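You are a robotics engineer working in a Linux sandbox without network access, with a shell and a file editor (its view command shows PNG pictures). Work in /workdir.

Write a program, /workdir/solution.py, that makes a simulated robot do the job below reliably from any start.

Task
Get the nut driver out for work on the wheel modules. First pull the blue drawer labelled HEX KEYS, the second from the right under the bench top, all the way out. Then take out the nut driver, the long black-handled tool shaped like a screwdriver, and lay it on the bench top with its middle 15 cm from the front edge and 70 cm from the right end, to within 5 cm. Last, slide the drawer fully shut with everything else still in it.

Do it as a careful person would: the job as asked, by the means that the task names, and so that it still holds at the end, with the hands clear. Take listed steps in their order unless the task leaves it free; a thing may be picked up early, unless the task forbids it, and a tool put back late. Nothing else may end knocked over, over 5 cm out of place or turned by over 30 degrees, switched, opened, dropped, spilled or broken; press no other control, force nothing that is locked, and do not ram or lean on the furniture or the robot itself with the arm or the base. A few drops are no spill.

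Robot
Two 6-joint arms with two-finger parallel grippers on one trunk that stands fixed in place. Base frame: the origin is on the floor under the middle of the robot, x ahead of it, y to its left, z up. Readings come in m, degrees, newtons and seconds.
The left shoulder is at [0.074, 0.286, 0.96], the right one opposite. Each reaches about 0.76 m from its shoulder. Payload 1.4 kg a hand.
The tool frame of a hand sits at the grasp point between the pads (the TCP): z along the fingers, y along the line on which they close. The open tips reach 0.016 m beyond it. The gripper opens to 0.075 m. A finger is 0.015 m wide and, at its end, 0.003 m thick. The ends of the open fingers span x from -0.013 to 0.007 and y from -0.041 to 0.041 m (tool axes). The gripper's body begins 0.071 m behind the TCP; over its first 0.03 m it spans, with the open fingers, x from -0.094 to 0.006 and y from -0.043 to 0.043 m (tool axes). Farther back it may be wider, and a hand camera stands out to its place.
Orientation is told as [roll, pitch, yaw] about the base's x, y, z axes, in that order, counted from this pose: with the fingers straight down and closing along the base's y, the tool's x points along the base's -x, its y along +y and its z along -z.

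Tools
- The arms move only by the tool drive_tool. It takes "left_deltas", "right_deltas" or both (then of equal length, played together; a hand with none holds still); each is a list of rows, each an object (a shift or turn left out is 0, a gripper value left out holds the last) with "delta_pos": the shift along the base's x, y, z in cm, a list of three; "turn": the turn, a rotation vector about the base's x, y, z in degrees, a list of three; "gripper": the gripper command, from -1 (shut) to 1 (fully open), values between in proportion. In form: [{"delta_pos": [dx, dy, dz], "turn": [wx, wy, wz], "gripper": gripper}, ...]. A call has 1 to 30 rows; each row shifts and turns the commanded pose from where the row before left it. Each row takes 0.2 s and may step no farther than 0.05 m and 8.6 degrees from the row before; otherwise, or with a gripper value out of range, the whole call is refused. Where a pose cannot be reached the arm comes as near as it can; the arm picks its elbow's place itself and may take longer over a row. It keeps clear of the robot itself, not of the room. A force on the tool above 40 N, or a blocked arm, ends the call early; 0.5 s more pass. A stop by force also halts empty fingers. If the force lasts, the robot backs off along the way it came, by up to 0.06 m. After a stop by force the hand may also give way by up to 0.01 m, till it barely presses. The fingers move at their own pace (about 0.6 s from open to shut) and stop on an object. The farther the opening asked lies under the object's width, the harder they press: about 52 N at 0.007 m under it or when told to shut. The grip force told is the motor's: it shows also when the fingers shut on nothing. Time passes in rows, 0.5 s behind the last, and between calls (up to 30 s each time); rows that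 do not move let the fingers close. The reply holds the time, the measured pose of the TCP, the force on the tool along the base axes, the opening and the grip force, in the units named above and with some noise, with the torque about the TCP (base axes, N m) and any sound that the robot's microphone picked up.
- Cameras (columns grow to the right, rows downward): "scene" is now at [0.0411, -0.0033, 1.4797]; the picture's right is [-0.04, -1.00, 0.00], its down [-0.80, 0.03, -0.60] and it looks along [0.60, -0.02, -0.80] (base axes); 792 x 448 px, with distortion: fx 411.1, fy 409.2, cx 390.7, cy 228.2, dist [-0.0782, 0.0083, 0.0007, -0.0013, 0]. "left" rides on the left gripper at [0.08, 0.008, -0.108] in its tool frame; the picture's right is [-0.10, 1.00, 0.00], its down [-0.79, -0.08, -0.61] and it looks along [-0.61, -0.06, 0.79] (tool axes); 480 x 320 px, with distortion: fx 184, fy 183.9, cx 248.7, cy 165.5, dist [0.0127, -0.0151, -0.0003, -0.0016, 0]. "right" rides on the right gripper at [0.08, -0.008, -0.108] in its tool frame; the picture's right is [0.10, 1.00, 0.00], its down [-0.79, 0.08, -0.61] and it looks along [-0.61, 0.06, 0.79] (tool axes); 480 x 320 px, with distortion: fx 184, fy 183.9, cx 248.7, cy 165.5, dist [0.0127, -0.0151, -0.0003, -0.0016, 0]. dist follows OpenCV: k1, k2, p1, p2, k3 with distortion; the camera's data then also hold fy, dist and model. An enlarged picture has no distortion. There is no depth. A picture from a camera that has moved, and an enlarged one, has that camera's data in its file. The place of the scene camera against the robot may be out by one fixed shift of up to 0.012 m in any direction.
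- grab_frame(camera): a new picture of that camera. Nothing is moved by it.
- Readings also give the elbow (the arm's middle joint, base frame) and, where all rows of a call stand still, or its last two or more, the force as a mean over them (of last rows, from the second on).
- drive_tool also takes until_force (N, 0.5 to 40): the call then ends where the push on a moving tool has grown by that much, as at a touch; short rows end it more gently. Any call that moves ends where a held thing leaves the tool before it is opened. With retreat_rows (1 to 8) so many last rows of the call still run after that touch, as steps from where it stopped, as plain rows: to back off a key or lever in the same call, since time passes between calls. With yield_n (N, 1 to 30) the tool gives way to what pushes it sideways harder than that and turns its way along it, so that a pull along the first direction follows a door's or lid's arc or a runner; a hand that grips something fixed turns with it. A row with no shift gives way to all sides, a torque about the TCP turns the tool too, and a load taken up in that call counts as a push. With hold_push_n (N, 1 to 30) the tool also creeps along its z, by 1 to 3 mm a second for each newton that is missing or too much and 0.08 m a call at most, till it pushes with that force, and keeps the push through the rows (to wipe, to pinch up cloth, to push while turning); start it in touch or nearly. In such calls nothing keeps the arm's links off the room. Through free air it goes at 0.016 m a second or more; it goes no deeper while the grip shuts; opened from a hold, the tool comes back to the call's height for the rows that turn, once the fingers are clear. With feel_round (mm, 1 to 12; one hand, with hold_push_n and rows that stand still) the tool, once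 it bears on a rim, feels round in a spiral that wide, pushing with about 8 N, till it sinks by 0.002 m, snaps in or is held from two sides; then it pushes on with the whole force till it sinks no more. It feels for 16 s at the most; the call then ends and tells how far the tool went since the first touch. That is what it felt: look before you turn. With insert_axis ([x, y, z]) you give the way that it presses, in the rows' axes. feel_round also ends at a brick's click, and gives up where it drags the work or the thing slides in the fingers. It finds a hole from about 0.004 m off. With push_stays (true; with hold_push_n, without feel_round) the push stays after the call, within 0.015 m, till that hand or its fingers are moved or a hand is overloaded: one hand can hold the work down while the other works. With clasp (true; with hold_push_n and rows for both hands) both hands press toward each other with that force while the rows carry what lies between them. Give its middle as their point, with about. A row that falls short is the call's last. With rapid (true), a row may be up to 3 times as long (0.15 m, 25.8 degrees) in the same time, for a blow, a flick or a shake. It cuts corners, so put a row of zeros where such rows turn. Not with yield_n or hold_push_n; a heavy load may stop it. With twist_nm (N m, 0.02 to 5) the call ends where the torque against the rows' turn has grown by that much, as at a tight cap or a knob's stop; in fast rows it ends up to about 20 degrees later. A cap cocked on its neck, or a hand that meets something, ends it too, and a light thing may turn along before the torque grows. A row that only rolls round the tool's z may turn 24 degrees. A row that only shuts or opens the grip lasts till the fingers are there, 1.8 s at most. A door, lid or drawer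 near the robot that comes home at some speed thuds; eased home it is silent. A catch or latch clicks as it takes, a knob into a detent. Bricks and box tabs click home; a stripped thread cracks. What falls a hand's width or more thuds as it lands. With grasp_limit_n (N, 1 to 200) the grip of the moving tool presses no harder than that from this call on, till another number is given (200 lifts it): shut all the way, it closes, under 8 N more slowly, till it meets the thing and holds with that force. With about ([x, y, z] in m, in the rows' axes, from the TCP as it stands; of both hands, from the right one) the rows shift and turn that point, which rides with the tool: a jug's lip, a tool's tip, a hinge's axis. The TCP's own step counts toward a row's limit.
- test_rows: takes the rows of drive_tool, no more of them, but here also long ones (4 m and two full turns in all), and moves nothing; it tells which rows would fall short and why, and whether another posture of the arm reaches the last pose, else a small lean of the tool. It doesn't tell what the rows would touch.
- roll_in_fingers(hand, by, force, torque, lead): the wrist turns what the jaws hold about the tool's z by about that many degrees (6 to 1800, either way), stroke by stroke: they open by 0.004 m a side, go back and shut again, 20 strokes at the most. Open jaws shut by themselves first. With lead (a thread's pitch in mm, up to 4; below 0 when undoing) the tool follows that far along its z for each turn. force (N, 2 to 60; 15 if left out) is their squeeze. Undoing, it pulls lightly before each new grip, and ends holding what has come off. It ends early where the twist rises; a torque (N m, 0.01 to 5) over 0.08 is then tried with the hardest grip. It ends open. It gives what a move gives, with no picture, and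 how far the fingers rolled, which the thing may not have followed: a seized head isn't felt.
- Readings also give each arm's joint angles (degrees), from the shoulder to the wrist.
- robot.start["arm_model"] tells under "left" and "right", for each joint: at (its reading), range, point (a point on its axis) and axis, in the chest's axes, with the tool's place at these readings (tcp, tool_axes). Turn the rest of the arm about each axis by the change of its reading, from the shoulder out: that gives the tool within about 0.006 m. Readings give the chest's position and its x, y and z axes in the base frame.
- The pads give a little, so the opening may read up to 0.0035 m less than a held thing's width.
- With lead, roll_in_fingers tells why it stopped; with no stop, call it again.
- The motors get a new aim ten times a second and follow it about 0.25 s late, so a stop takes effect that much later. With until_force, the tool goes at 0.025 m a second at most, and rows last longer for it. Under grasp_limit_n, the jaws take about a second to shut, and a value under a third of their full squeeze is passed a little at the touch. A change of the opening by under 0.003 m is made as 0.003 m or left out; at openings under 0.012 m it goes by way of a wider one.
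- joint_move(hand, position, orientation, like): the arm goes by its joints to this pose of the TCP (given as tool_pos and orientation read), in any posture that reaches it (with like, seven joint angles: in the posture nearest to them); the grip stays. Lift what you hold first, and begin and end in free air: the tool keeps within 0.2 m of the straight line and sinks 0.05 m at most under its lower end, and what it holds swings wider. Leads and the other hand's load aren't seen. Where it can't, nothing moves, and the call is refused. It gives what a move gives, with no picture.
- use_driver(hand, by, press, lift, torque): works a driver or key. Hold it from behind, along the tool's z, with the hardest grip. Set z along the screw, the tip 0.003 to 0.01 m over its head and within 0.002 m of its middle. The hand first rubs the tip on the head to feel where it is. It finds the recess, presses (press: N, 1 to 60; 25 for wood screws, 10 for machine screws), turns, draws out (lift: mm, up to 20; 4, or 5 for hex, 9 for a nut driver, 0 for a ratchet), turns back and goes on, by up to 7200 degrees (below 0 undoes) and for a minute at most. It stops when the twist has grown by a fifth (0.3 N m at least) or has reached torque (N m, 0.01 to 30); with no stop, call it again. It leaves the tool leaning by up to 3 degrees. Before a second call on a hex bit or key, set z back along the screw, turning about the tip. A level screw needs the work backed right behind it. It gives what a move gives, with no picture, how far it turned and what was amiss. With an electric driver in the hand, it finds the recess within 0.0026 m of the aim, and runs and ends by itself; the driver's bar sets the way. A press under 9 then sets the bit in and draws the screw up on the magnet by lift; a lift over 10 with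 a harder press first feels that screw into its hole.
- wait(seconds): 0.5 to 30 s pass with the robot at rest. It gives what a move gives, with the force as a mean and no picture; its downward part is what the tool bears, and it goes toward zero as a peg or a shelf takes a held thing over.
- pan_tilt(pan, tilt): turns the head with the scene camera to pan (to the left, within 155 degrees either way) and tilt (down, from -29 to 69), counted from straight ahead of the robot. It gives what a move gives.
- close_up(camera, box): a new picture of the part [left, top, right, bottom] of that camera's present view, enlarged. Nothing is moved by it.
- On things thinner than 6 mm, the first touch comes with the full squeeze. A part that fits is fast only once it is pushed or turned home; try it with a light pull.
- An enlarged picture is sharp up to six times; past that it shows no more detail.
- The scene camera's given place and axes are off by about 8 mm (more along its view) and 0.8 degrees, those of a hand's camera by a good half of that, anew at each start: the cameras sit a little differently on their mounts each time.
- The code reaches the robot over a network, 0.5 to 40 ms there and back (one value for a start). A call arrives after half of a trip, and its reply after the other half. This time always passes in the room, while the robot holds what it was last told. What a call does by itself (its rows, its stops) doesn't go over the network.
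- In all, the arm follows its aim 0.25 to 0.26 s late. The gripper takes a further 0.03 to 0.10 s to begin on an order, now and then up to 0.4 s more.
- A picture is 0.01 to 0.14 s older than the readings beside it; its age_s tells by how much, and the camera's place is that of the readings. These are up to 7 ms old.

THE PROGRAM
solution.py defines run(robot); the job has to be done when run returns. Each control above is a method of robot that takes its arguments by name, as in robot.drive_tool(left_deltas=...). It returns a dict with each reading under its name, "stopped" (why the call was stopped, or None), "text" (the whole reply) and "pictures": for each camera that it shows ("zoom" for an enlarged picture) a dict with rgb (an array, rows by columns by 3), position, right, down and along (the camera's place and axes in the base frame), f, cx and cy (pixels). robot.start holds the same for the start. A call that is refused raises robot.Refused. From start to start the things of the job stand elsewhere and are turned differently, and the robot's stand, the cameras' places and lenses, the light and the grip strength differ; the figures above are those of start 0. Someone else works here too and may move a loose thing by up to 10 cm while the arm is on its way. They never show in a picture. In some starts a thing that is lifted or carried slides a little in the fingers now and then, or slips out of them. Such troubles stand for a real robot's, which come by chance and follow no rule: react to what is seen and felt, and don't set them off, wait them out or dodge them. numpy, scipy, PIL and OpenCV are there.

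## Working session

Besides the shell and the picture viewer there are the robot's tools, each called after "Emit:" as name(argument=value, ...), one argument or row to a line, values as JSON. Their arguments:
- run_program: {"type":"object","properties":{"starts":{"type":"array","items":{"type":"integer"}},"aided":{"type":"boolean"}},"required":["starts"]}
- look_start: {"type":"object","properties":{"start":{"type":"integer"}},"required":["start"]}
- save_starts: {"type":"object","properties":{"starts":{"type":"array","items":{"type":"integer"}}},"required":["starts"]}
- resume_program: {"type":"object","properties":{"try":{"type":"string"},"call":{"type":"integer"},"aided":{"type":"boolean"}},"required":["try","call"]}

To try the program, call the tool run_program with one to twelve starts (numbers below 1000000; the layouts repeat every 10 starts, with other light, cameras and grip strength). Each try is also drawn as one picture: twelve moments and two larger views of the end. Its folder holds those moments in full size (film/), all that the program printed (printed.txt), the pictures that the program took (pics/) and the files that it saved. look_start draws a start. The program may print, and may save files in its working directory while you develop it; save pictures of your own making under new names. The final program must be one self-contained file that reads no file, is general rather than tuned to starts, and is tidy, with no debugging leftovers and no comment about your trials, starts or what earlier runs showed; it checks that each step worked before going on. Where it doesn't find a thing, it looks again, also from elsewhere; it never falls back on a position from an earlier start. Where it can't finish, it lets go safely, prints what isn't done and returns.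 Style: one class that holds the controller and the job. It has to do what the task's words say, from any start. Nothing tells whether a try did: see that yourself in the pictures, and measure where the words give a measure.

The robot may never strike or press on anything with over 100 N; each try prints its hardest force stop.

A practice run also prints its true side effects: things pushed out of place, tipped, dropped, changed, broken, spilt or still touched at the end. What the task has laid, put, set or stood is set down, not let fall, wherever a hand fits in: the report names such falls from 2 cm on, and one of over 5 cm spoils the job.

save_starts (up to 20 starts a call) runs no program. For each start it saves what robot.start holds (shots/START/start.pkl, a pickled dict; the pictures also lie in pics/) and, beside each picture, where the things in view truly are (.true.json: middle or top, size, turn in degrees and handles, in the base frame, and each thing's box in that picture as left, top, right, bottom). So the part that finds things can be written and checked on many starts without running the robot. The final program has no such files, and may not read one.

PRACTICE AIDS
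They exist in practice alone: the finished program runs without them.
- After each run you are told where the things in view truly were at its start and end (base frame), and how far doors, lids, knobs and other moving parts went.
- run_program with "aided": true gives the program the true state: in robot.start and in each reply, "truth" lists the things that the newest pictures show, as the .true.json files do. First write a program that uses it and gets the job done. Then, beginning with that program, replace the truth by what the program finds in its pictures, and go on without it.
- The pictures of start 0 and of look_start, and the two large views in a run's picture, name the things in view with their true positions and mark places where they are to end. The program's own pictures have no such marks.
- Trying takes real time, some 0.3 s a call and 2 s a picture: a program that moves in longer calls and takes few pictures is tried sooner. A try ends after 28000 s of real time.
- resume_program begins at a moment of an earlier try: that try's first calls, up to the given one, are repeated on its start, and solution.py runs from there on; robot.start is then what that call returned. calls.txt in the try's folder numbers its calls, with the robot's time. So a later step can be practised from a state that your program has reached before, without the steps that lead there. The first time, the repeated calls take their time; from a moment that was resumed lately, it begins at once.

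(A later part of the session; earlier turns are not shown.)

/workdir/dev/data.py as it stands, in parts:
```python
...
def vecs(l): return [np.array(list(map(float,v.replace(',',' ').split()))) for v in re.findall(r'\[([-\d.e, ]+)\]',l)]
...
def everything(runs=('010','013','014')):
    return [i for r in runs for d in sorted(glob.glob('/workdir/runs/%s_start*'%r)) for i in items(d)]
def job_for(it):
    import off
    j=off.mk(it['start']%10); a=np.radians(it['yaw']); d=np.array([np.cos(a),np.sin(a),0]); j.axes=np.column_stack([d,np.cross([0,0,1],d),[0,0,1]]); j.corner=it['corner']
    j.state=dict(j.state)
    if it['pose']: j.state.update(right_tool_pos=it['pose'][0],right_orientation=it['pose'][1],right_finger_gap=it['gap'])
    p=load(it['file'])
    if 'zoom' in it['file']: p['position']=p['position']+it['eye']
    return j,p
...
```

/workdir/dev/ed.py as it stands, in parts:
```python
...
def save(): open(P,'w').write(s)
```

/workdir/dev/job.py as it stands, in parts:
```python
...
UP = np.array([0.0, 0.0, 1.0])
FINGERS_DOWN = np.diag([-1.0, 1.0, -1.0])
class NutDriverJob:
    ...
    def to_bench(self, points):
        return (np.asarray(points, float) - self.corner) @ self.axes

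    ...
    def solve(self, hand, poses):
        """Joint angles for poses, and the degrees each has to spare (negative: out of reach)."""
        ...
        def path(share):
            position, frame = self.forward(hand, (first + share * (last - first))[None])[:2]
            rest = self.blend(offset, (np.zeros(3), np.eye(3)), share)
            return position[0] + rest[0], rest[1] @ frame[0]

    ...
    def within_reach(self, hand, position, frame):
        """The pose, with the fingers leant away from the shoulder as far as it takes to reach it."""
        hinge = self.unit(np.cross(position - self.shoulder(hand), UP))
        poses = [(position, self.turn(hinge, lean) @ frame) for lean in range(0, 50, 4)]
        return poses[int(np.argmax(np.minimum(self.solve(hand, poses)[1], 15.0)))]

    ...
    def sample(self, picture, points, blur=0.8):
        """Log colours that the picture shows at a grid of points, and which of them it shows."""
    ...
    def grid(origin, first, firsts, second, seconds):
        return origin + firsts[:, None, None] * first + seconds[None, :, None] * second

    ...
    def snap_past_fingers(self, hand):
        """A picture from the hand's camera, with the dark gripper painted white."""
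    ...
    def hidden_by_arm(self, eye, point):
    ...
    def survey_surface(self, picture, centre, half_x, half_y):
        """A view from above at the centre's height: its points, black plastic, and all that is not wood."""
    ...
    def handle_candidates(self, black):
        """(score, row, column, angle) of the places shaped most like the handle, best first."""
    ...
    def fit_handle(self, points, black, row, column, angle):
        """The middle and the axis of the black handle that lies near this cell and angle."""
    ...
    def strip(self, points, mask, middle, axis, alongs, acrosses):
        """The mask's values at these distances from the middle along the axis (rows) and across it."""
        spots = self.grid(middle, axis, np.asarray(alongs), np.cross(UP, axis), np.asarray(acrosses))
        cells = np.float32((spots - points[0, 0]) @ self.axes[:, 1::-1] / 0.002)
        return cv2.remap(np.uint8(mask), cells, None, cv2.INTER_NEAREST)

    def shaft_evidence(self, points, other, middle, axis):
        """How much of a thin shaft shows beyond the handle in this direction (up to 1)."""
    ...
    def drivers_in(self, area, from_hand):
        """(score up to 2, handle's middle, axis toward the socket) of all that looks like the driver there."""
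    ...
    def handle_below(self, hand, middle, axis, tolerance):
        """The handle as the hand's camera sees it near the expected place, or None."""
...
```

```bash
cd /workdir; sed -n 298,640p dev/job.py
```

```text
    def snap_past_fingers(self, hand):
        """A picture from the hand's camera, with the dark gripper painted white."""
        picture = self.snap(hand)
        position, frame = self.pose(hand)
        rgb = picture["rgb"].copy()
        for side in (-1, 1):
            finger = (self.FINGER + (0.0, self.gap(hand) / 2, 0.0)) * (1, side, 1)
            outline = np.int32(self.project(picture, position + finger @ frame.T))
            cv2.fillConvexPoly(rgb, cv2.convexHull(outline), (255, 255, 255))
        rgb[int(self.project(picture, position + frame @ self.PALM)[1]):] = 255
        return {**picture, "rgb": rgb}

    def look(self, pan, tilt):
        self.state = self.robot.pan_tilt(pan=float(pan), tilt=float(np.clip(tilt, -29, 69)))

    def close_look(self, point, radius):
        """Turn the head to a point and enlarge what lies within the radius of it."""
        eye = self.robot.start["pictures"]["scene"]
        ahead = point - eye["position"]
        self.look(np.degrees(np.arctan2(point[1], point[0])),
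                  np.degrees(np.arctan2(-ahead[2], np.hypot(*ahead[:2]))))
        height, width = eye["rgb"].shape[:2]
        half = eye["f"] * radius / np.linalg.norm(ahead)
        box = np.clip([eye["cx"] - half, eye["cy"] - half, eye["cx"] + half, eye["cy"] + half],
                      0, [width, height, width, height])
        picture = self.robot.close_up(camera="scene", box=[int(edge) for edge in box])["pictures"]["zoom"]
        return {**picture, "position": picture["position"] + self.eye_error}

    # ------------------------------------------------------------------ finding the bench

    def edge_points(self, picture):
        """Points where the wooden top begins behind the blue drawers."""
        bearings = np.radians(np.arange(-150.0, 150.0, 0.5))
        rays = np.stack([np.cos(bearings), np.sin(bearings), 0 * bearings], 1)
        foot = np.append(picture["position"][:2], self.TOP_UNDER_Z)
        points = foot + rays[:, None] * np.arange(0.2, 1.7, 0.003)[None, :, None]
        wood, blue, _ = self.wood_and_blue(picture, points)
        wood_sum, blue_sum = np.cumsum(wood, 1), np.cumsum(blue, 1)
        starts = np.zeros_like(wood)
        starts[:, 20:-25] = (wood[:, 20:-25] & ~wood[:, 19:-26]
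                             & (wood_sum[:, 45:] - wood_sum[:, 20:-25] > 22)
                             & (blue_sum[:, 20:-25] - blue_sum[:, :-45] > 5))
        return points[starts][:, :2]

    def fit_edge(self, points):
        """Set the bench's axes from the line that most edge points lie on. False if there is none."""
        if len(points) < 40:
            return False
        best = np.zeros(len(points), bool)
        for a, b in itertools.combinations(points[::len(points) // 30], 2):
            if np.linalg.norm(b - a) > 0.2:
                along = self.unit(b - a)
                near = np.abs((points - a) @ [-along[1], along[0]]) < 0.012
                best = near if near.sum() > best.sum() else best
        if best.sum() < 40:
            return False
        centre = points[best].mean(0)
        inward = np.linalg.svd(points[best] - centre, full_matrices=False)[2][1]
        inward = np.append(inward * np.sign(inward @ centre), 0.0)
        self.axes = np.column_stack([inward, np.cross(UP, inward), UP])
        self.corner = inward * (inward[:2] @ centre)
        return True

    def hidden_by_arm(self, eye, point):
        sight = self.unit(point - eye)
        for hand in self.PARK:
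            tool, _, places, _ = self.forward(hand, np.array([self.state[hand + "_joint angles"]]))
            chain = np.vstack([places[0], tool])
            links = np.linspace(chain[:-1], chain[1:], 10).reshape(-1, 3)
            if np.linalg.norm(np.cross(links - eye, sight), axis=1).min() < 0.065:
                return True
        return False

    def right_end(self, picture):
        """Bench y at which the top ends on the right, or None if the picture does not show it."""
        ys = np.arange(-1.6, 0.8, 0.003)
        strip = self.grid(self.corner + self.TOP_Z * UP, self.axes[:, 1], ys,
                          self.axes[:, 0], np.arange(0.025, 0.06, 0.005))
        wood, _, seen = self.wood_and_blue(picture, strip)
        runs = np.flatnonzero(np.convolve(wood.mean(1) > 0.5, np.ones(6), "valid") == 6)
        if not len(runs) or runs[0] < 20 or not seen[runs[0] - 20:runs[0]].all():
            return None
        return None if self.hidden_by_arm(picture["position"], strip[runs[0], 0]) else ys[runs[0]]

    def find_bench(self):
        """Find the front edge and the right end of the bench top."""
        pictures = []
        for pans, right_hand in (((-15, -60), None), ((30, -100), (0.42, -0.36, 1.02)),
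                                 ((-35, -75, 70), (0.36, -0.12, 1.05))):
            if right_hand:
                self.swing("right", (np.array(right_hand), FINGERS_DOWN))
            for pan in pans:
                self.look(pan, 48)
                pictures.append(self.snap("scene"))
            if not self.fit_edge(np.vstack([self.edge_points(picture) for picture in pictures])):
                continue
            ends = [end for end in map(self.right_end, pictures[-len(pans):]) if end is not None]
            if ends:
                self.corner = self.corner + min(ends) * self.axes[:, 1]
                if right_hand:
                    self.park("right")
                return
        raise RuntimeError("the bench's front edge and right end were not found")

    # ------------------------------------------------------------------ finding the drawer's bar

    def find_bar(self, picture, guess, along_range, across_range):
        """The middle of the bright bar near the guess, at the guess's distance from the camera."""
        cell, along = 0.002, self.axes[:, 1]
        across = self.unit(np.cross(along, guess - picture["position"]))
        alongs = np.arange(-along_range - 0.12, along_range + 0.12, cell)
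        acrosses = np.arange(-across_range - 0.02, across_range + 0.02, cell)
        offsets = np.abs(np.arange(-55, 56) * cell)
        bar, beyond = offsets < self.BAR_LENGTH / 2, offsets > self.BAR_LENGTH / 2 + 0.012
        template = (bar / bar.sum() - beyond / beyond.sum())[:, None]
        best_score, best = 0.15, None
        for slope in np.arange(-0.12, 0.121, 0.02):
            points = self.grid(guess, along + slope * across, alongs, across, acrosses)
            colours, seen = self.sample(picture, points, 1.2)
            white = colours.min(2)
            flanks = [np.maximum(np.roll(white, k, 1), np.roll(white, -k, 1)) for k in (3, 5)]
            ridge = np.clip(white - np.minimum(*flanks), 0.0, 0.5) * seen
            scores = cv2.filter2D(ridge, -1, template)[60:-60, 10:-10]
            i, j = np.unravel_index(np.argmax(scores), scores.shape)
            if scores[i, j] > best_score:
                best_score, best = scores[i, j], points[i + 60, j + 10]
        return best

    def bar_from_above(self, guess, along_range, depth_range):
        """The bar as the head sees it, at the bar's known height; None if it is not seen."""
        for radius in (0.14, 0.3):
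            picture = self.close_look(guess, max(along_range, depth_range) + radius)
            spot = self.find_bar(picture, guess, along_range, depth_range)
            if spot is not None:
                eye = picture["position"]
                return eye + (spot - eye) * (self.BAR_Z - eye[2]) / (spot[2] - eye[2])
        return None

    def find_drawer(self):
        """Find the bar of the second drawer from the right."""
        guess = self.to_base((self.BAR_X, self.BAR_Y, self.BAR_Z))
        for depth_range in (0.03, 0.06):
            seen = self.bar_from_above(guess, 0.3 * self.DRAWER_WIDTH, depth_range)
            if seen is not None:
                self.correct_eye_height(self.BAR_Y / self.to_bench(seen)[1])
                self.shut_bar = self.bar = self.bar_from_above(seen, 0.05, 0.05)
            if self.bar is not None:
                return
        raise RuntimeError("the drawer's handle was not found")

    def correct_eye_height(self, scale):
        """Take the head camera to sit so much higher or lower that what it saw grows by this scale."""
        eye = self.robot.start["pictures"]["scene"]["position"]
        growth = np.clip(scale - 1.0, -0.06, 0.06)
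        self.eye_error = self.eye_error + growth * (eye[2] - self.DRAWER_RIM_Z) * UP
        self.corner = self.corner * (1.0 + growth)

    # ------------------------------------------------------------------ working the drawer

    def drawn_out(self, bar):
        return (self.shut_bar - bar) @ self.axes[:, 0]

    def facing_bench(self, side, lean, pitch):
        """Axes of a hand that points into the bench, leant left and pitched down, with jaws over each other."""
        level = np.column_stack([(0, -side, 0), (0, 0, -side), (1, 0, 0)])
        return self.axes @ self.turn((0, 1, 0), pitch) @ self.turn(UP, lean) @ level

    def bar_pose(self, bar, grip=None):
        """The left hand's pose on the bar: nearly level when shut, steep when the drawer is out."""
        side, lean = grip or self.bar_grip
        share = np.clip(self.drawn_out(bar) / self.DRAWER_STROKE, 0.0, 1.0)
        frame = self.facing_bench(side, lean, self.SHUT_PITCH + share * (self.OPEN_PITCH - self.SHUT_PITCH))
        aside = self.BAR_ASIDE * side * self.axes[:, 1]
        return bar + aside + self.SAG * UP + self.BAR_IN_GRIP * frame[:, 2], frame

    def bar_in_hand(self):
        position, frame = self.pose("left")
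        aside = self.BAR_ASIDE * self.bar_grip[0] * self.axes[:, 1]
        return position - aside - self.SAG * UP - self.BAR_IN_GRIP * frame[:, 2]

    def choose_bar_grip(self):
        """Choose the hand's side and lean that leave the joints most room over the stroke."""
        grips = list(itertools.product((-1, 1), (0, 10)))
        stations = [self.shut_bar - out * self.axes[:, 0] for out in (-0.02, 0.1, 0.2, 0.3, 0.43)]
        poses = [self.bar_pose(bar, grip) for grip in grips for bar in stations]
        spare = self.solve("left", poses)[1].reshape(len(grips), -1).min(1)
        merit = np.minimum(spare, 20.0) - [0.4 * lean for _, lean in grips]
        self.bar_grip = grips[int(np.argmax(merit))]

    def holds_bar(self):
        return 0.007 < self.gap("left") < 0.017

    def stand_off(self, hand, pose, gap):
        """Bring the hand, opened to the gap, from above to a place short of this pose."""
        position, frame = pose
        standoff = position - 0.085 * frame[:, 2]
        above = np.append(standoff[:2] - 0.03 * frame[:2, 2], self.TOP_Z + 0.05)
        self.fingers(hand, gap)
        return self.swing(hand, self.within_reach(hand, above, frame)) and self.move(hand, (standoff, frame))

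    def grab_bar(self):
        """Take hold of the bar, steering by the hand's camera and feeling for the drawer's face."""
        position, frame = self.bar_pose(self.bar)
        level = self.drawn_out(self.bar) < 0.1
        if not self.stand_off("left", (position, frame), 0.056 if level else 0.04):
            return False
        guess = self.bar + self.SAG * UP
        spot = self.find_bar(self.snap("left"), guess, 0.04, 0.04)
        if spot is None:
            return False
        self.steer("left", (position + spot - guess - 0.035 * frame[:, 2], frame))
        self.feel("left", frame[:, 2], 0.07 if level else 0.036, least_bend=self.ELBOW_RANGE[0])
        self.fingers("left", 0.0)
        return self.holds_bar()

    def grab_bar_again(self, pose):
        """Take hold of the bar at the pose in which the hand let go of it."""
        position, frame = pose
        if not (self.stand_off("left", pose, 0.04) and self.steer("left", (position - 0.03 * frame[:, 2], frame))):
            return False
        self.steer("left", pose, 0.04)
        self.fingers("left", 0.0)
        return self.holds_bar()

    def leave_bar(self):
        """Let go of the bar and park. The pose in which the hand held it, or None."""
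        self.relax("left")
        held = self.pose("left") if self.holds_bar() else None
        self.fingers("left", 0.04)
        self.shift("left", -0.06 * self.aim["left"][1][:, 2] + 0.005 * UP)
        self.park("left")
        return held

    def slide_drawer(self, way, distance):
        """Slide the held drawer in legs, each aimed anew so that no side force builds up."""
        first = self.bar_in_hand()
        for share in (0.3, 0.6, 0.9, 1.0):
            bar = self.bar_in_hand()
            ahead = share * max(distance, 0.0) - (bar - first) @ way
            if not (self.move("left", self.bar_pose(bar + ahead * way), 0.1) and self.holds_bar()):
                return False
        return True

    def press_drawer(self):
        """Push the nearly shut drawer home with the right hand's fingertips on its face."""
        inward = self.axes[:, 0]
        spot = self.bar + self.axes @ (self.DRAWER_FACE, -self.DRAWER_WIDTH / 4, self.SAG)
        frames = [self.facing_bench(side, lean, self.SHUT_PITCH) for side in (-1, 1) for lean in (0, 20)]
        poses = [(spot - self.FINGERTIP * frame[:, 2], frame) for frame in frames]
        position, frame = poses[int(np.argmax(self.solve("right", poses)[1]))]
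        at_stop = (self.stand_off("right", (position, frame), 0.0)
                   and self.steer("right", (position - 0.025 * inward, frame))
                   and self.feel("right", inward, self.drawn_out(self.bar) + 0.07, 0.002, least_push=22.0))
        self.shift("right", -0.08 * inward)
        self.park("right")
        self.fingers("right", 0.075)
        return at_stop

    def see_drawer(self, out):
        """Look how far the drawer is out, expecting about this far."""
        guess = self.shut_bar - out * self.axes[:, 0]
        seen = self.bar_from_above(guess, 0.04, 0.05)
        if seen is None:
            seen = self.bar_from_above(self.shut_bar - self.DRAWER_STROKE / 2 * self.axes[:, 0], 0.04, 0.22)
        if seen is None:
            raise RuntimeError("the drawer's handle was lost from sight")
        return seen

    def open_drawer(self):
        """Pull the drawer out and ease it against its stop."""
        outward = -self.axes[:, 0]
        for _ in range(4):
            distance = self.DRAWER_STROKE - self.drawn_out(self.bar) - 0.012
            at_stop = (self.grab_bar() and self.slide_drawer(outward, distance)
                       and self.feel("left", outward, 0.06, 0.002) and self.holds_bar())
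            self.last_hold = self.leave_bar()
            self.bar = self.see_drawer(self.DRAWER_STROKE)
            if at_stop and self.drawn_out(self.bar) > self.DRAWER_STROKE - 0.025:
                return
        raise RuntimeError("the drawer could not be pulled all the way out")

    def shut_drawer(self):
        """Slide the drawer in by its bar; the last bit, where the left arm is stretched, the right presses."""
        left_at, self.bar = self.bar, self.see_drawer(self.DRAWER_STROKE)
        unmoved = self.last_hold is not None and np.linalg.norm(self.bar - left_at) < 0.006
        for attempt in range(7):
            out, at_stop = self.drawn_out(self.bar), False
            if out < 0.05:
                at_stop = self.press_drawer()
            else:
                if self.grab_bar_again(self.last_hold) if unmoved and not attempt else self.grab_bar():
                    self.slide_drawer(self.axes[:, 0], out - 0.016)
                self.leave_bar()
            self.bar = self.see_drawer(0.01)
            if at_stop and self.drawn_out(self.bar) < 0.005:
                return
        raise RuntimeError("the drawer could not be shut")

    # ------------------------------------------------------------------ finding the nut driver

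    def survey_surface(self, picture, centre, half_x, half_y):
        """A view from above at the centre's height: its points, black plastic, and all that is not wood."""
        xs, ys = np.arange(-half_x, half_x, 0.002), np.arange(-half_y, half_y, 0.002)
        points = self.grid(centre, self.axes[:, 0], xs, self.axes[:, 1], ys)
        colours, seen = self.sample(picture, points)
        red, green, blue = np.moveaxis(colours, 2, 0)
        tint, light, warmth = red - blue, colours.mean(2), np.exp(red) - np.exp(blue)
        wood = seen & (tint > 0.3) & (red - green < 0.5)
        if wood.sum() < 500:
            return points, np.zeros(seen.shape, bool), np.ones(seen.shape, bool)
        black = (seen & (warmth < 0.3 * np.percentile(warmth[wood], 90))
                 & (light < np.percentile(light[wood], 75) - 0.4))
        local = cv2.medianBlur(np.uint8(np.clip(light * 45, 0, 255)), 21) / 45.0
        odd = (np.abs(tint - np.median(tint[wood])) > 0.25) | (np.abs(light - local) > 0.25)
        return points, black, seen & odd

    def handle_candidates(self, black):
        """(score, row, column, angle) of the places shaped most like the handle, best first."""
        rows, columns = np.mgrid[-38:39, -38:39] * 0.002
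        best, angles = np.zeros(black.shape, np.float32), np.zeros(black.shape)
        for angle in np.radians(np.arange(0, 180, 5)):
            along = np.abs(rows * np.cos(angle) + columns * np.sin(angle))
            across = np.abs(columns * np.cos(angle) - rows * np.sin(angle))
            body = (along < 0.05) & (across < 0.011)
            rim = (along < 0.072) & (across < 0.028) & ((along > 0.06) | (across > 0.02))
            score = cv2.filter2D(black.astype(np.float32), -1, body / body.sum() - rim / rim.sum())
            angles[score > best] = angle
            best = np.maximum(best, score)
        found = []
        while best.max() > 0.5 and len(found) < 5:
            row, column = np.unravel_index(np.argmax(best), best.shape)
            found.append((best[row, column], row, column, angles[row, column]))
            cv2.circle(best, (int(column), int(row)), 20, 0.0, -1)
        return found

    def fit_handle(self, points, black, row, column, angle):
        """The middle and the axis of the black handle that lies near this cell and angle."""
        body = points[cv2.morphologyEx(np.uint8(black), cv2.MORPH_OPEN, np.ones((5, 5), np.uint8)) > 0]
        middle, axis = points[row, column], self.axes @ (np.cos(angle), np.sin(angle), 0.0)
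        for _ in range(3):
            along, across = (body - middle) @ axis, (body - middle) @ np.cross(UP, axis)
            own = body[(np.abs(along) < 0.064) & (np.abs(across) < 0.02)]
            if len(own) < 100:
```

```bash
cd /workdir; cat dev/t13.py dev/mont.py; time python3 dev/t16.py
```

```text
import sys; sys.path.insert(0,'/workdir/dev')
from data import *; from job import *
np.set_printoptions(precision=3,suppress=True,linewidth=200)
A=everything(); ims=[]; T=[];F=[]
for it in A:
    j,p=job_for(it); j.snap=lambda c:p; v=vecs(it['args']); rest=re.sub(r'\[.*?\]','',it['args']).split(','); t=it['truth']
    if it['kind']=='find_driver':
        if rest[-1]=='True': p=j.snap_past_fingers('right')
        hx,hy=float(rest[1]),float(rest[2])
        pts,b,o=j.survey_surface(p,v[0],hx+.15,hy+.15)
        for s,r,c,a in j.handle_candidates(b):
            m,ax=j.fit_handle(pts,b,r,c,a); sh=sorted([j.shaft_evidence(pts,o,m,w) for w in(ax,-ax)])
            inside=not (np.abs((m-v[0])@j.axes[:,:2])>(hx,hy)).any()
            if inside: (T if t is not None and np.linalg.norm(m-t[1])<0.04 else F).append((round(float(s),2),round(sh[1],2),round(sh[0],2),it['start'],it['n'],m[:2]))
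    else:
        p=j.snap_past_fingers('right'); pts,b,o=j.survey_surface(p,v[0],.13,.13)
    if (it['start'],it['n']) in((6,82),(10,80),(6,90)):
        col,_=j.sample(p,pts); im=np.uint8(np.clip(np.exp(col)-4,0,255))
        x=np.vstack([im,np.uint8(np.dstack([b*255,b*255,(o|b)*255]))]); ims.append(cv2.resize(x,(x.shape[1]*700//x.shape[0],700)))
print('true lowest',sorted(T,key=lambda x:x[0])[:8]); print('true shaft',sorted(T,key=lambda x:x[1])[:8]);print('true margin',sorted(T,key=lambda x:x[1]-x[2])[:8]); print('false',sorted(F,key=lambda x:-x[0])[:12])
Image.fromarray(np.hstack(ims)).save('m1.png')
import sys
from PIL import Image
out=sys.argv[1]; cols=int(sys.argv[2]); fs=sys.argv[3:]
ims=[Image.open(f).convert('RGB') for f in fs]
w=max(i.width for i in ims); h=max(i.height for i in ims)
rows=(len(ims)+cols-1)//cols
W=Image.new('RGB',(w*cols,h*rows))
for k,i in enumerate(ims): W.paste(i,((k%cols)*w,(k//cols)*h))
W.save(out)
0 93 True []
5 98 True [(np.float64(1.962927758693695), array([ 0.569, -0.225,  0.875]), array([ 0.024, -1.   , -0.   ])), (np.float64(1.781494140625), array([0.636, 0.03 , 0.875]), array([0.699, 0.715, 0.   ]))]
7 52 True [(np.float64(1.8740601539611816), array([0.418, 0.03 , 0.704]), array([ 0.599, -0.801,  0.   ])), (np.float64(1.7030266916498225), array([ 0.722, -0.097,  0.704]), array([0.724, 0.69 , 0.   ]))]
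7 128 True [(np.float64(1.916214644908905), array([ 0.59 , -0.321,  0.875]), array([ 0.076, -0.997, -0.   ])), (np.float64(1.155542071829451), array([ 0.669, -0.524,  0.875]), array([-0.703,  0.711, -0.   ]))]
8 110 True [(np.float64(1.9679732918739319), array([ 0.599, -0.267,  0.875]), array([ 0.307, -0.952, -0.   ])), (np.float64(1.3900251033458304), array([ 0.711, -0.493,  0.875]), array([-0.711,  0.703, -0.   ]))]
11 86 True [(np.float64(1.970283329486847), array([ 0.518, -0.059,  0.704]), array([-0.762,  0.648,  0.   ])), (np.float64(1.159946194354524), array([ 0.565, -0.272,  0.704]), array([0.734, 0.679, 0.   ]))]
13 99 True []
13 164 True []
16 57 True [(np.float64(1.9641515612602234), array([0.449, 0.066, 0.704]), array([ 0.742, -0.67 , -0.   ])), (np.float64(1.2246277839579482), array([ 0.771, -0.039,  0.704]), array([0.741, 0.672, 0.   ]))]
16 84 True [(np.float64(1.9594345688819885), array([0.449, 0.066, 0.704]), array([ 0.744, -0.668, -0.   ])), (np.float64(1.2396692595583327), array([ 0.767, -0.043,  0.704]), array([ 0.753,  0.657, -0.   ]))]
[1.86, 1.87, 1.87, 1.87, 1.87, 1.87, 1.87, 1.89, 1.9, 1.9] 63
real	1m53.309s
user	1m50.333s
sys	0m3.385s
```

```bash
cd /workdir; cat > dev/t17.py <<'E'
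import sys; sys.path.insert(0,'/workdir/dev')
from data import *; from job import *
np.set_printoptions(precision=3,suppress=True,linewidth=200)
A=everything(); ims=[]
for it in A:
    if (it['start'],it['n']) not in ((0,93),(13,99),(5,98),(7,52),(8,110),(16,57)): continue
    j,p=job_for(it); j.snap=lambda c:p; v=vecs(it['args']); rest=re.sub(r'\[.*?\]','',it['args']).split(','); t=it['truth']
    for h in j.PARK: j.state[h+'_joint angles']=j.solve(h,[j.within_reach(h,np.array(j.PARK[h]),FINGERS_DOWN)])[0][0]
    hx,hy=float(rest[1]),float(rest[2])
    pts,b,o=j.survey_surface(p,v[0],hx+.15,hy+.15)
    print(it['start'],it['n'],hx,hy,'truth',t)
    for s,r,c,a in j.handle_candidates(b):
        m,ax=j.fit_handle(pts,b,r,c,a); sh=[j.shaft_evidence(pts,o,m,w) for w in(ax,-ax)]
        width = 0.06 * j.strip(pts, b, m, ax, (-0.01, 0.0, 0.01), np.linspace(-0.029, 0.029, 30)).mean()
        print('   ',round(s,2),m,j.to_bench(m),ax,np.round(sh,2),'w',round(width,3),'hid',j.hidden_by_arm(p['position'],m))
    col,_=j.sample(p,pts); im=np.uint8(np.clip(np.exp(col)-4,0,255))
    x=np.vstack([im,np.uint8(np.dstack([b*255,b*255,(o|b)*255]))]); ims.append(cv2.resize(x,(500,760)))
Image.fromarray(np.vstack([np.hstack(ims[:3]),np.hstack(ims[3:])])).save('m1.png')
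E
python3 dev/t17.py
```

```text
0 93 0.2 0.3 truth (array([ 0.645, -0.357,  0.875]), array([ 0.611, -0.416,  0.877]))
    0.82 [ 0.66  -0.83   0.875] [0.47  0.387 0.875] [ 0.882 -0.471  0.   ] [0.   0.28] w 0.044 hid False
    0.81 [ 0.618 -0.419  0.875] [0.152 0.65  0.875] [-0.342 -0.94  -0.   ] [0. 1.] w 0.049 hid False
    0.79 [ 0.859 -0.652  0.875] [0.487 0.654 0.875] [0.689 0.725 0.   ] [0.   0.66] w 0.029 hid False
    0.72 [ 0.708 -0.019  0.875] [-0.066  0.998  0.875] [0.763 0.646 0.   ] [0.83 0.36] w 0.045 hid False
    0.71 [ 0.411 -0.164  0.875] [-0.175  0.686  0.875] [-0.178 -0.984 -0.   ] [0.34 0.  ] w 0.05 hid False
5 98 0.2 0.3 truth (array([ 0.573, -0.283,  0.875]), array([ 0.571, -0.215,  0.875]))
    0.96 [ 0.569 -0.225  0.875] [0.087 0.746 0.875] [ 0.024 -1.    -0.   ] [1.   0.06] w 0.041 hid False
    0.9 [ 0.153 -0.5    0.875] [-0.01   0.256  0.875] [ 0.683 -0.73   0.   ] [0.06 0.17] w 0.017 hid True
    0.79 [0.625 0.226 0.875] [-0.195  1.102  0.875] [0.708 0.706 0.   ] [0.   0.53] w 0.011 hid False
    0.79 [0.675 0.176 0.875] [-0.125  1.103  0.875] [-0.502 -0.865 -0.   ] [0.45 0.  ] w 0.027 hid False
    0.78 [0.636 0.03  0.875] [-0.048  0.973  0.875] [0.699 0.715 0.   ] [1.   0.55] w 0.037 hid False
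7 52 0.232 0.23 truth (array([ 0.47 , -0.011,  0.704]), array([0.421, 0.037, 0.704]))
    0.88 [ 0.559 -0.264  0.704] [0.059 0.769 0.704] [0.735 0.679 0.   ] [0.04 0.  ] w 0.021 hid False
    0.87 [0.418 0.03  0.704] [-0.249  0.879  0.704] [ 0.599 -0.801  0.   ] [1.   0.43] w 0.045 hid False
    0.87 [ 0.722 -0.097  0.704] [0.056 1.003 0.704] [0.724 0.69  0.   ] [0.83 0.  ] w 0.035 hid False
    0.73 [0.667 0.303 0.704] [-0.264  1.249  0.704] [ 0.437  0.9   -0.   ] [0. 0.] w 0.039 hid True
    0.7 [0.893 0.063 0.704] [0.065 1.237 0.704] [0.72  0.694 0.   ] [0.   0.68] w 0.004 hid True
8 110 0.2 0.3 truth (array([ 0.614, -0.321,  0.875]), array([ 0.596, -0.256,  0.875]))
    0.97 [ 0.599 -0.267  0.875] [0.081 0.735 0.875] [ 0.307 -0.952 -0.   ] [1.   0.15] w 0.039 hid False
    0.85 [ 0.829 -0.616  0.875] [0.491 0.652 0.875] [0.69  0.724 0.   ] [0.   0.66] w 0.019 hid False
    0.79 [ 0.632 -0.796  0.875] [0.478 0.385 0.875] [ 0.262 -0.965 -0.   ] [0.   0.04] w 0.043 hid False
    0.69 [ 0.711 -0.493  0.875] [0.32  0.655 0.875] [ 0.711 -0.703  0.   ] [0.3 0.7] w 0.047 hid False
    0.66 [ 0.363 -0.581  0.875] [0.137 0.347 0.875] [ 0.892 -0.451  0.   ] [0.06 0.06] w 0.048 hid True
13 99 0.2 0.3 truth (array([ 0.639, -0.385,  0.875]), array([ 0.606, -0.445,  0.875]))
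    0.92 [ 0.88  -0.665  0.875] [0.49  0.662 0.875] [0.703 0.711 0.   ] [0.   0.64] w 0.02 hid False
    0.85 [ 0.675 -0.848  0.875] [0.475 0.388 0.875] [ 0.918 -0.396  0.   ] [0.   0.21] w 0.039 hid False
    0.83 [ 0.621 -0.459  0.875] [0.161 0.623 0.875] [-0.357 -0.934 -0.   ] [0. 1.] w 0.049 hid False
    0.8 [ 0.705 -0.029  0.875] [-0.086  0.985  0.875] [0.749 0.663 0.   ] [0.91 0.34] w 0.044 hid False
    0.77 [0.718 0.133 0.875] [-0.191  1.109  0.875] [0.635 0.772 0.   ] [0.   0.26] w 0.012 hid False
16 57 0.231 0.23 truth (array([0.502, 0.014, 0.704]), array([0.453, 0.062, 0.704]))
    0.96 [0.449 0.066 0.704] [-0.24   0.86   0.704] [ 0.742 -0.67  -0.   ] [1.   0.04] w 0.039 hid False
    0.8 [0.516 0.323 0.704] [-0.373  1.09   0.704] [0.722 0.692 0.   ] [0. 0.] w 0.02 hid False
    0.8 [ 0.771 -0.039  0.704] [0.064 1.012 0.704] [0.741 0.672 0.   ] [0.43 0.  ] w 0.032 hid False
    0.79 [0.763 0.297 0.704] [-0.179  1.245  0.704] [ 0.832  0.554 -0.   ] [0. 0.] w 0.049 hid False
    0.79 [0.486 0.294 0.704] [-0.374  1.048  0.704] [-0.71  -0.704 -0.   ] [0.04 0.  ] w 0.02 hid False
```

View /workdir/m1.png

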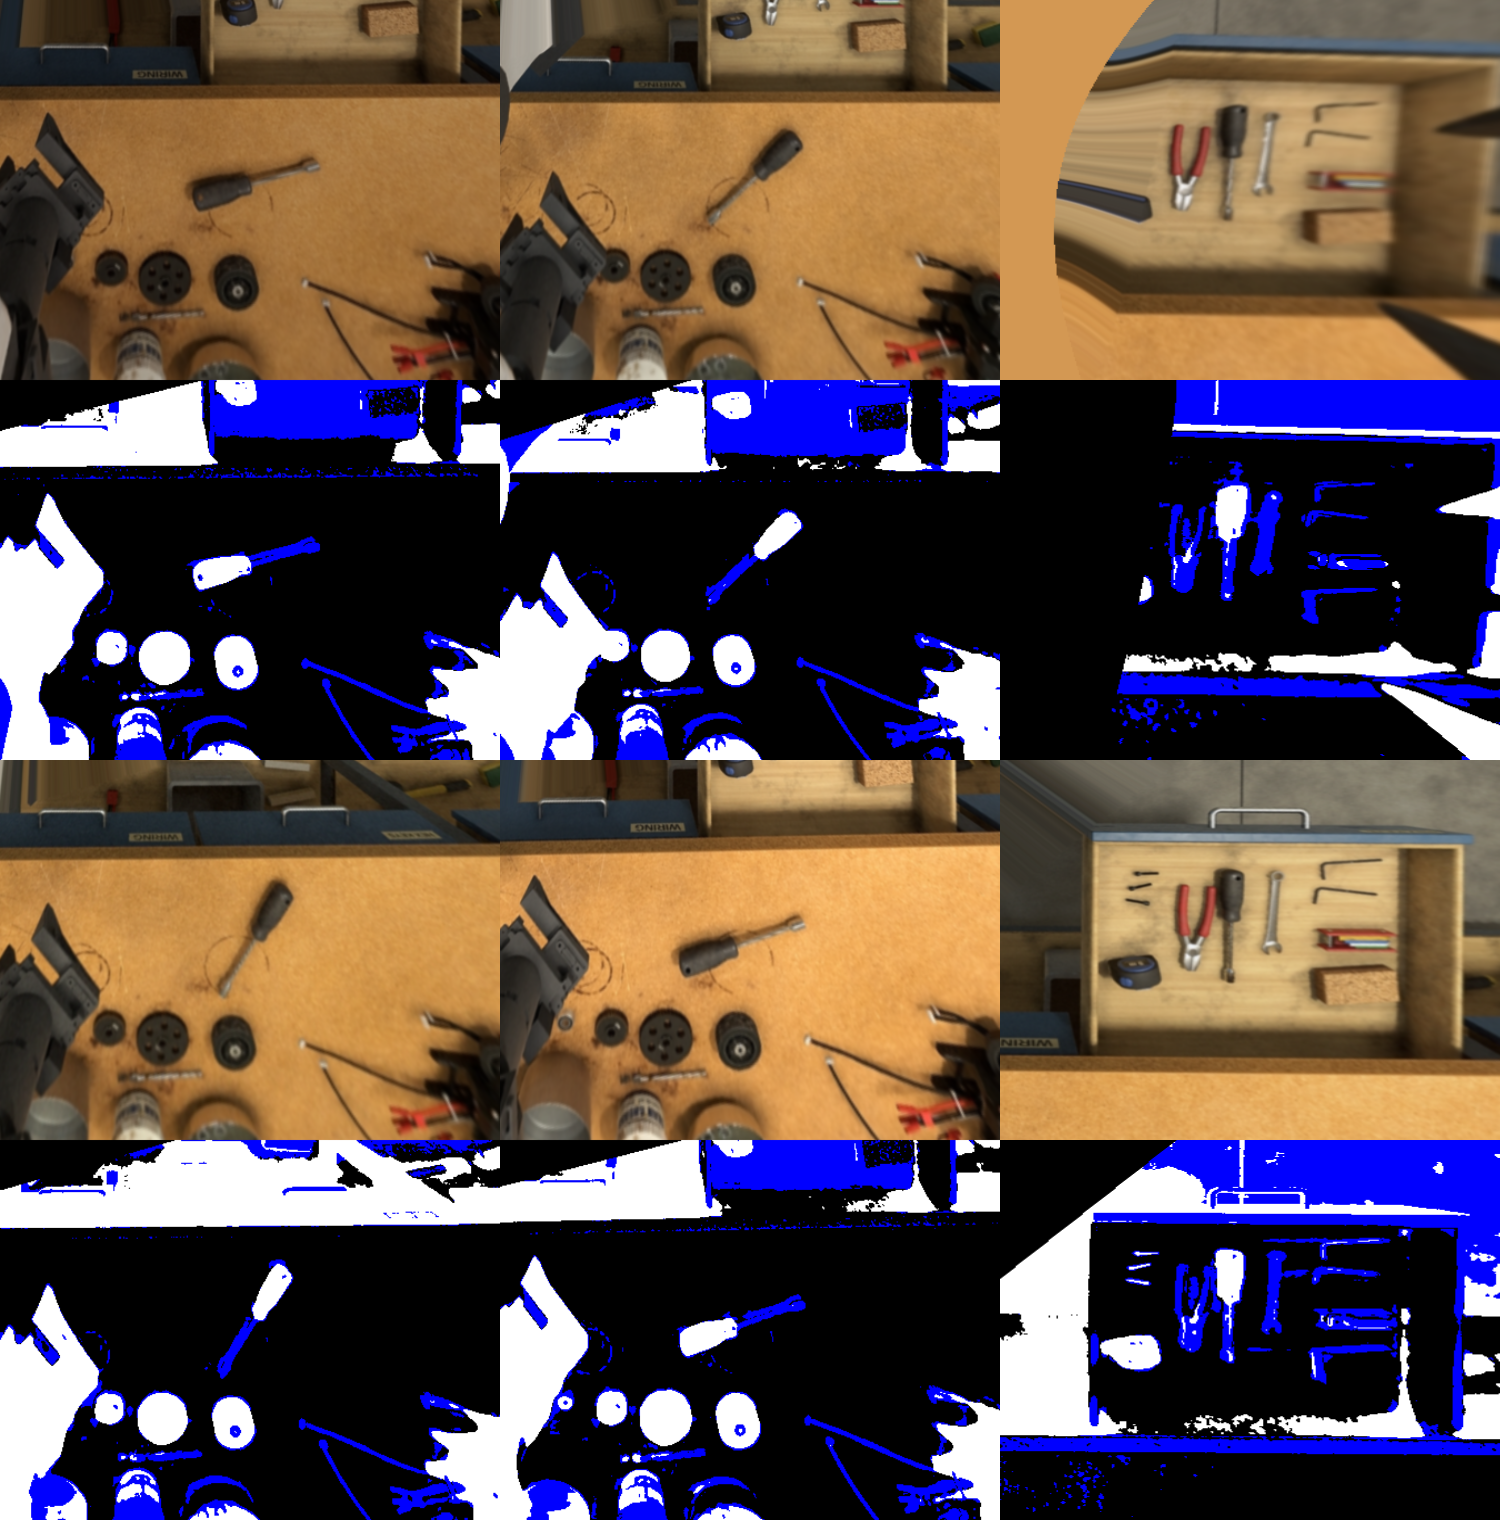

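```bash
cd /workdir; nproc; cat > dev/t18.py <<'E'
import sys; sys.path.insert(0,'/workdir/dev')
from data import *; from job import *
from multiprocessing import Pool
cv2.setNumThreads(1)
np.set_printoptions(precision=3,suppress=True,linewidth=200)
def one(it):
    out=[]
    j,p=job_for(it); j.snap=lambda c:p; v=vecs(it['args']); rest=re.sub(r'\[.*?\]','',it['args']).split(','); t=it['truth']
    for h in j.PARK: j.state[h+'_joint angles']=j.solve(h,[j.within_reach(h,np.array(j.PARK[h]),FINGERS_DOWN)])[0][0]
    hand=rest[-1]=='True'
    if hand: p=j.snap_past_fingers('right')
    hx,hy=float(rest[1]),float(rest[2])
    pts,b,o=j.survey_surface(p,v[0],hx+.15,hy+.15)
    col,seen=j.sample(p,pts); tint=col[...,0]-col[...,2]; wood=seen&(tint>0.3)&(col[...,0]-col[...,1]<0.5); wt=np.median(tint[wood])
    for s,r,c,a in j.handle_candidates(b):
        m,ax=j.fit_handle(pts,b,r,c,a); sh,side=max((j.shaft_evidence(pts,o,m,w*ax),w) for w in(1,-1))
        if (np.abs((m-v[0])@j.axes[:,:2])>(hx,hy)).any(): continue
        ax=ax*side
        width = 0.06 * j.strip(pts, b, m, ax, (-0.01, 0.0, 0.01), np.linspace(-0.029, 0.029, 30)).mean()
        core=j.sample(p,j.grid(m,ax,np.linspace(-.04,.04,21),np.cross(UP,ax),np.linspace(-.008,.008,5)))[0]
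        ct=np.median(core[...,0]-core[...,2])
        butt=j.strip(pts,b,m,ax,np.linspace(-.09,-.07,10),np.linspace(-.01,.01,10)).mean()
        true=t is not None and np.linalg.norm(m-t[1])<0.04
        out.append((true,round(float(s),2),round(sh,2),round(width,3),round(float(ct),2),round(float(wt),2),round(float(ct/wt),2),round(butt,2),hand,(not hand) and j.hidden_by_arm(p['position'],m),it['start'],it['n'],j.to_bench(m)))
    return out
A=[i for i in everything() if i['kind']=='find_driver']
R=[x for r in Pool(4).map(one,A) for x in r]
print('true: score shaft width ct wt ratio butt hand hid')
for x in sorted([x for x in R if x[0]],key=lambda x:-x[6])[:14]: print(*x[1:])
print('max butt',max(x[7] for x in R if x[0]))
print('false')
for x in sorted([x for x in R if not x[0]],key=lambda x:-x[1]-x[2])[:25]: print(*x[1:])
E
time python3 dev/t18.py
```

```text
2
true: score shaft width ct wt ratio butt hand hid
0.97 1.0 0.041 0.33 0.75 0.44 0.0 False False 4 75 [-0.115  0.865  0.704]
0.96 1.0 0.042 0.32 0.74 0.43 0.0 False False 4 64 [-0.115  0.864  0.704]
0.98 1.0 0.031 0.28 0.65 0.43 0.0 False False 6 84 [-0.244  0.86   0.704]
0.97 1.0 0.034 0.27 0.65 0.41 0.0 False False 6 54 [-0.238  0.866  0.704]
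0.98 1.0 0.039 0.3 0.76 0.4 0.0 False False 18 104 [-0.248  0.87   0.704]
0.99 1.0 0.037 0.3 0.75 0.4 0.0 False False 18 255 [-0.247  0.871  0.704]
0.98 1.0 0.039 0.3 0.76 0.4 0.0 False False 18 285 [-0.248  0.871  0.704]
0.98 1.0 0.039 0.29 0.76 0.39 0.0 False False 18 45 [-0.246  0.87   0.704]
0.98 1.0 0.037 0.3 0.76 0.39 0.0 False False 18 75 [-0.247  0.871  0.704]
0.98 1.0 0.039 0.29 0.76 0.39 0.0 False False 18 134 [-0.248  0.871  0.704]
0.99 1.0 0.037 0.29 0.76 0.39 0.0 False False 18 164 [-0.247  0.871  0.704]
0.98 1.0 0.037 0.29 0.76 0.39 0.0 False False 18 194 [-0.248  0.871  0.704]
0.98 1.0 0.037 0.29 0.76 0.39 0.0 False False 18 224 [-0.247  0.871  0.704]
0.87 1.0 0.045 0.28 0.75 0.38 0.0 True False 7 52 [-0.249  0.879  0.704]
max butt 0.99
false
0.78 1.0 0.037 0.88 0.91 0.96 0.02 False False 5 98 [-0.048  0.973  0.875]
0.87 0.83 0.035 0.72 0.75 0.96 0.09 True False 7 52 [0.056 1.003 0.704]
0.74 0.87 0.047 0.84 0.7 1.2 0.0 False False 5 51 [0.048 1.094 0.704]
0.79 0.7 0.049 0.98 0.76 1.28 0.0 False False 0 51 [0.069 1.122 0.704]
0.78 0.7 0.048 0.91 0.72 1.26 0.0 False False 2 55 [0.058 1.114 0.704]
0.69 0.7 0.047 0.33 0.96 0.34 0.0 False False 8 110 [0.32  0.655 0.875]
0.69 0.66 0.049 0.41 1.06 0.38 0.0 False False 4 156 [0.319 0.658 0.875]
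0.68 0.62 0.05 0.42 1.06 0.39 0.0 False False 4 174 [0.319 0.657 0.875]
0.77 0.47 0.033 0.76 0.74 1.03 0.26 False False 16 84 [0.063 1.005 0.704]
0.8 0.43 0.032 0.75 0.74 1.02 0.33 False False 16 57 [0.064 1.012 0.704]
0.73 0.49 0.038 0.06 0.91 0.07 0.0 False True 11 194 [0.156 0.402 0.875]
0.73 0.47 0.038 0.07 0.91 0.07 0.0 False True 11 224 [0.154 0.4   0.875]
0.69 0.47 0.047 0.07 0.76 0.09 0.0 False False 7 128 [0.32  0.663 0.875]
0.73 0.43 0.033 0.81 0.72 1.14 1.0 False False 11 86 [0.069 0.772 0.704]
0.69 0.43 0.049 0.23 0.65 0.35 0.0 False False 10 80 [0.323 0.666 0.875]
0.69 0.43 0.049 0.23 0.65 0.35 0.0 False False 10 115 [0.322 0.666 0.875]
0.66 0.43 0.048 0.3 0.9 0.34 0.0 False False 16 150 [0.316 0.655 0.875]
0.69 0.4 0.05 0.22 0.66 0.34 0.0 False False 10 240 [0.322 0.667 0.875]
0.69 0.4 0.049 0.22 0.66 0.33 0.0 False False 10 310 [0.322 0.666 0.875]
0.69 0.38 0.047 0.22 0.65 0.34 0.0 False False 10 150 [0.324 0.666 0.875]
0.79 0.26 0.035 0.81 0.72 1.13 0.66 False False 11 118 [0.068 0.777 0.704]
0.69 0.36 0.05 0.22 0.66 0.33 0.0 False False 10 198 [0.322 0.666 0.875]
0.68 0.34 0.048 0.4 0.93 0.42 0.0 False False 18 73 [0.319 0.656 0.875]
0.68 0.34 0.047 0.41 0.93 0.44 0.0 False False 18 222 [0.319 0.656 0.875]
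0.67 0.34 0.033 0.79 0.7 1.12 0.0 False False 5 51 [0.024 1.126 0.704]
real	0m57.180s
user	1m44.095s
sys	0m5.675s
```

```bash
cd /workdir; cat > /tmp/e.py <<'E'
import sys; sys.path.insert(0,'dev'); from ed import rep,cut,save
rep('''        black = (seen & (warmth < 0.3 * np.percentile(warmth[wood], 90))
                 & (light < np.percentile(light[wood], 75) - 0.4))
''','''        wood_tint = np.median(tint[wood])
        black = (seen & (warmth < 0.3 * np.percentile(warmth[wood], 90)) & (tint < 0.8 * wood_tint)
                 & (light < np.percentile(light[wood], 75) - 0.4))
''')
rep("np.abs(tint - np.median(tint[wood])) > 0.25","np.abs(tint - wood_tint) > 0.25")
rep('''            width = 0.06 * self.strip(points, black, middle, axis, (-0.01, 0.0, 0.01),
                                      np.linspace(-0.029, 0.029, 30)).mean()
''','')
rep("if outside or width > 0.047 or (not","if outside or (not")
rep('''            if shaft > 0.4:
''','''            if score + shaft > 1.45:
''')
rep("best_score > 1.5","best_score > 1.75")
save()
E
python3 /tmp/e.py; cat > dev/t16.py <<'E'
import sys; sys.path.insert(0,'/workdir/dev')
from data import *; from job import *
from multiprocessing import Pool
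cv2.setNumThreads(1)
np.set_printoptions(precision=3,suppress=True,linewidth=200)
def one(it):
    j,p=job_for(it); j.snap=lambda c:p; v=vecs(it['args']); rest=re.sub(r'\[.*?\]','',it['args']).split(','); t=it['truth']
    for h in j.PARK: j.state[h+'_joint angles']=j.solve(h,[j.within_reach(h,np.array(j.PARK[h]),FINGERS_DOWN)])[0][0]
    if it['kind']=='find_driver':
        j.close_look=lambda *a:p; j.look_from_hand=lambda *a:j.snap_past_fingers('right')
        r=j.drivers_in((v[0],float(rest[1]),float(rest[2])),rest[-1]=='True')
        should=t is not None and abs(t[1][2]-v[0][2])<0.03
        good=[x for x in r if should and np.linalg.norm(x[1]-t[1])<0.035]
        if len(good)!=should or len(r)!=len(good): print(it['start'],it['n'],should,r)
        return [round(float(g[0]),2) for g in good]
    elif not it['args'].endswith('0.035'):
        r=j.handle_below('right',v[0],v[1],float(rest[-1]))
        if r is None: print('HB',it['start'],it['n'])
        elif it['res'] and np.linalg.norm(r[0]-it['res'][0])>0.004: print('HBdiff',it['start'],it['n'],r[0]-it['res'][0])
    return []
T=[x for r in Pool(2).map(one,everything()) for x in r]
print(sorted(T)[:10],len(T))
E
time python3 dev/t16.py
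```

```text
HBdiff 0 59 [ 0.003 -0.004  0.   ]
HBdiff 1 57 [-0.004  0.002  0.   ]
HBdiff 13 56 [-0.004  0.002  0.   ]
HBdiff 16 63 [-0.008  0.014  0.   ]
HBdiff 16 65 [ 0.003 -0.006  0.   ]
HBdiff 18 232 [-0.005  0.005  0.   ]
HBdiff 18 263 [-0.003  0.003  0.   ]
HBdiff 4 83 [-0.004  0.002  0.   ]
HBdiff 5 57 [-0.003  0.003  0.   ]
HBdiff 6 62 [ 0.004 -0.005  0.   ]
HBdiff 6 90 [ 0.017 -0.019 -0.   ]
HBdiff 6 92 [ 0.007 -0.009  0.   ]
HBdiff 10 54 [-0.004  0.002  0.   ]
HBdiff 10 92 [-0.005  0.004  0.   ]
HBdiff 10 129 [-0.006  0.003  0.   ]
HBdiff 10 162 [-0.004  0.002  0.   ]
HBdiff 10 164 [ 0.005 -0.004  0.   ]
HBdiff 11 62 [-0.004  0.002  0.   ]
HBdiff 18 83 [-0.004  0.002  0.   ]
HBdiff 18 112 [-0.004  0.003  0.   ]
[1.84, 1.86, 1.86, 1.87, 1.88, 1.91, 1.91, 1.92, 1.92, 1.92] 66
real	0m57.741s
user	1m47.580s
sys	0m3.207s
```

```bash
cd /workdir; cat dev/job.py dev/hook.py > solution.py; python3 -m pyflakes dev/job.py 2>&1 | head
```

```text
python3.13: No module named pyflakes
```

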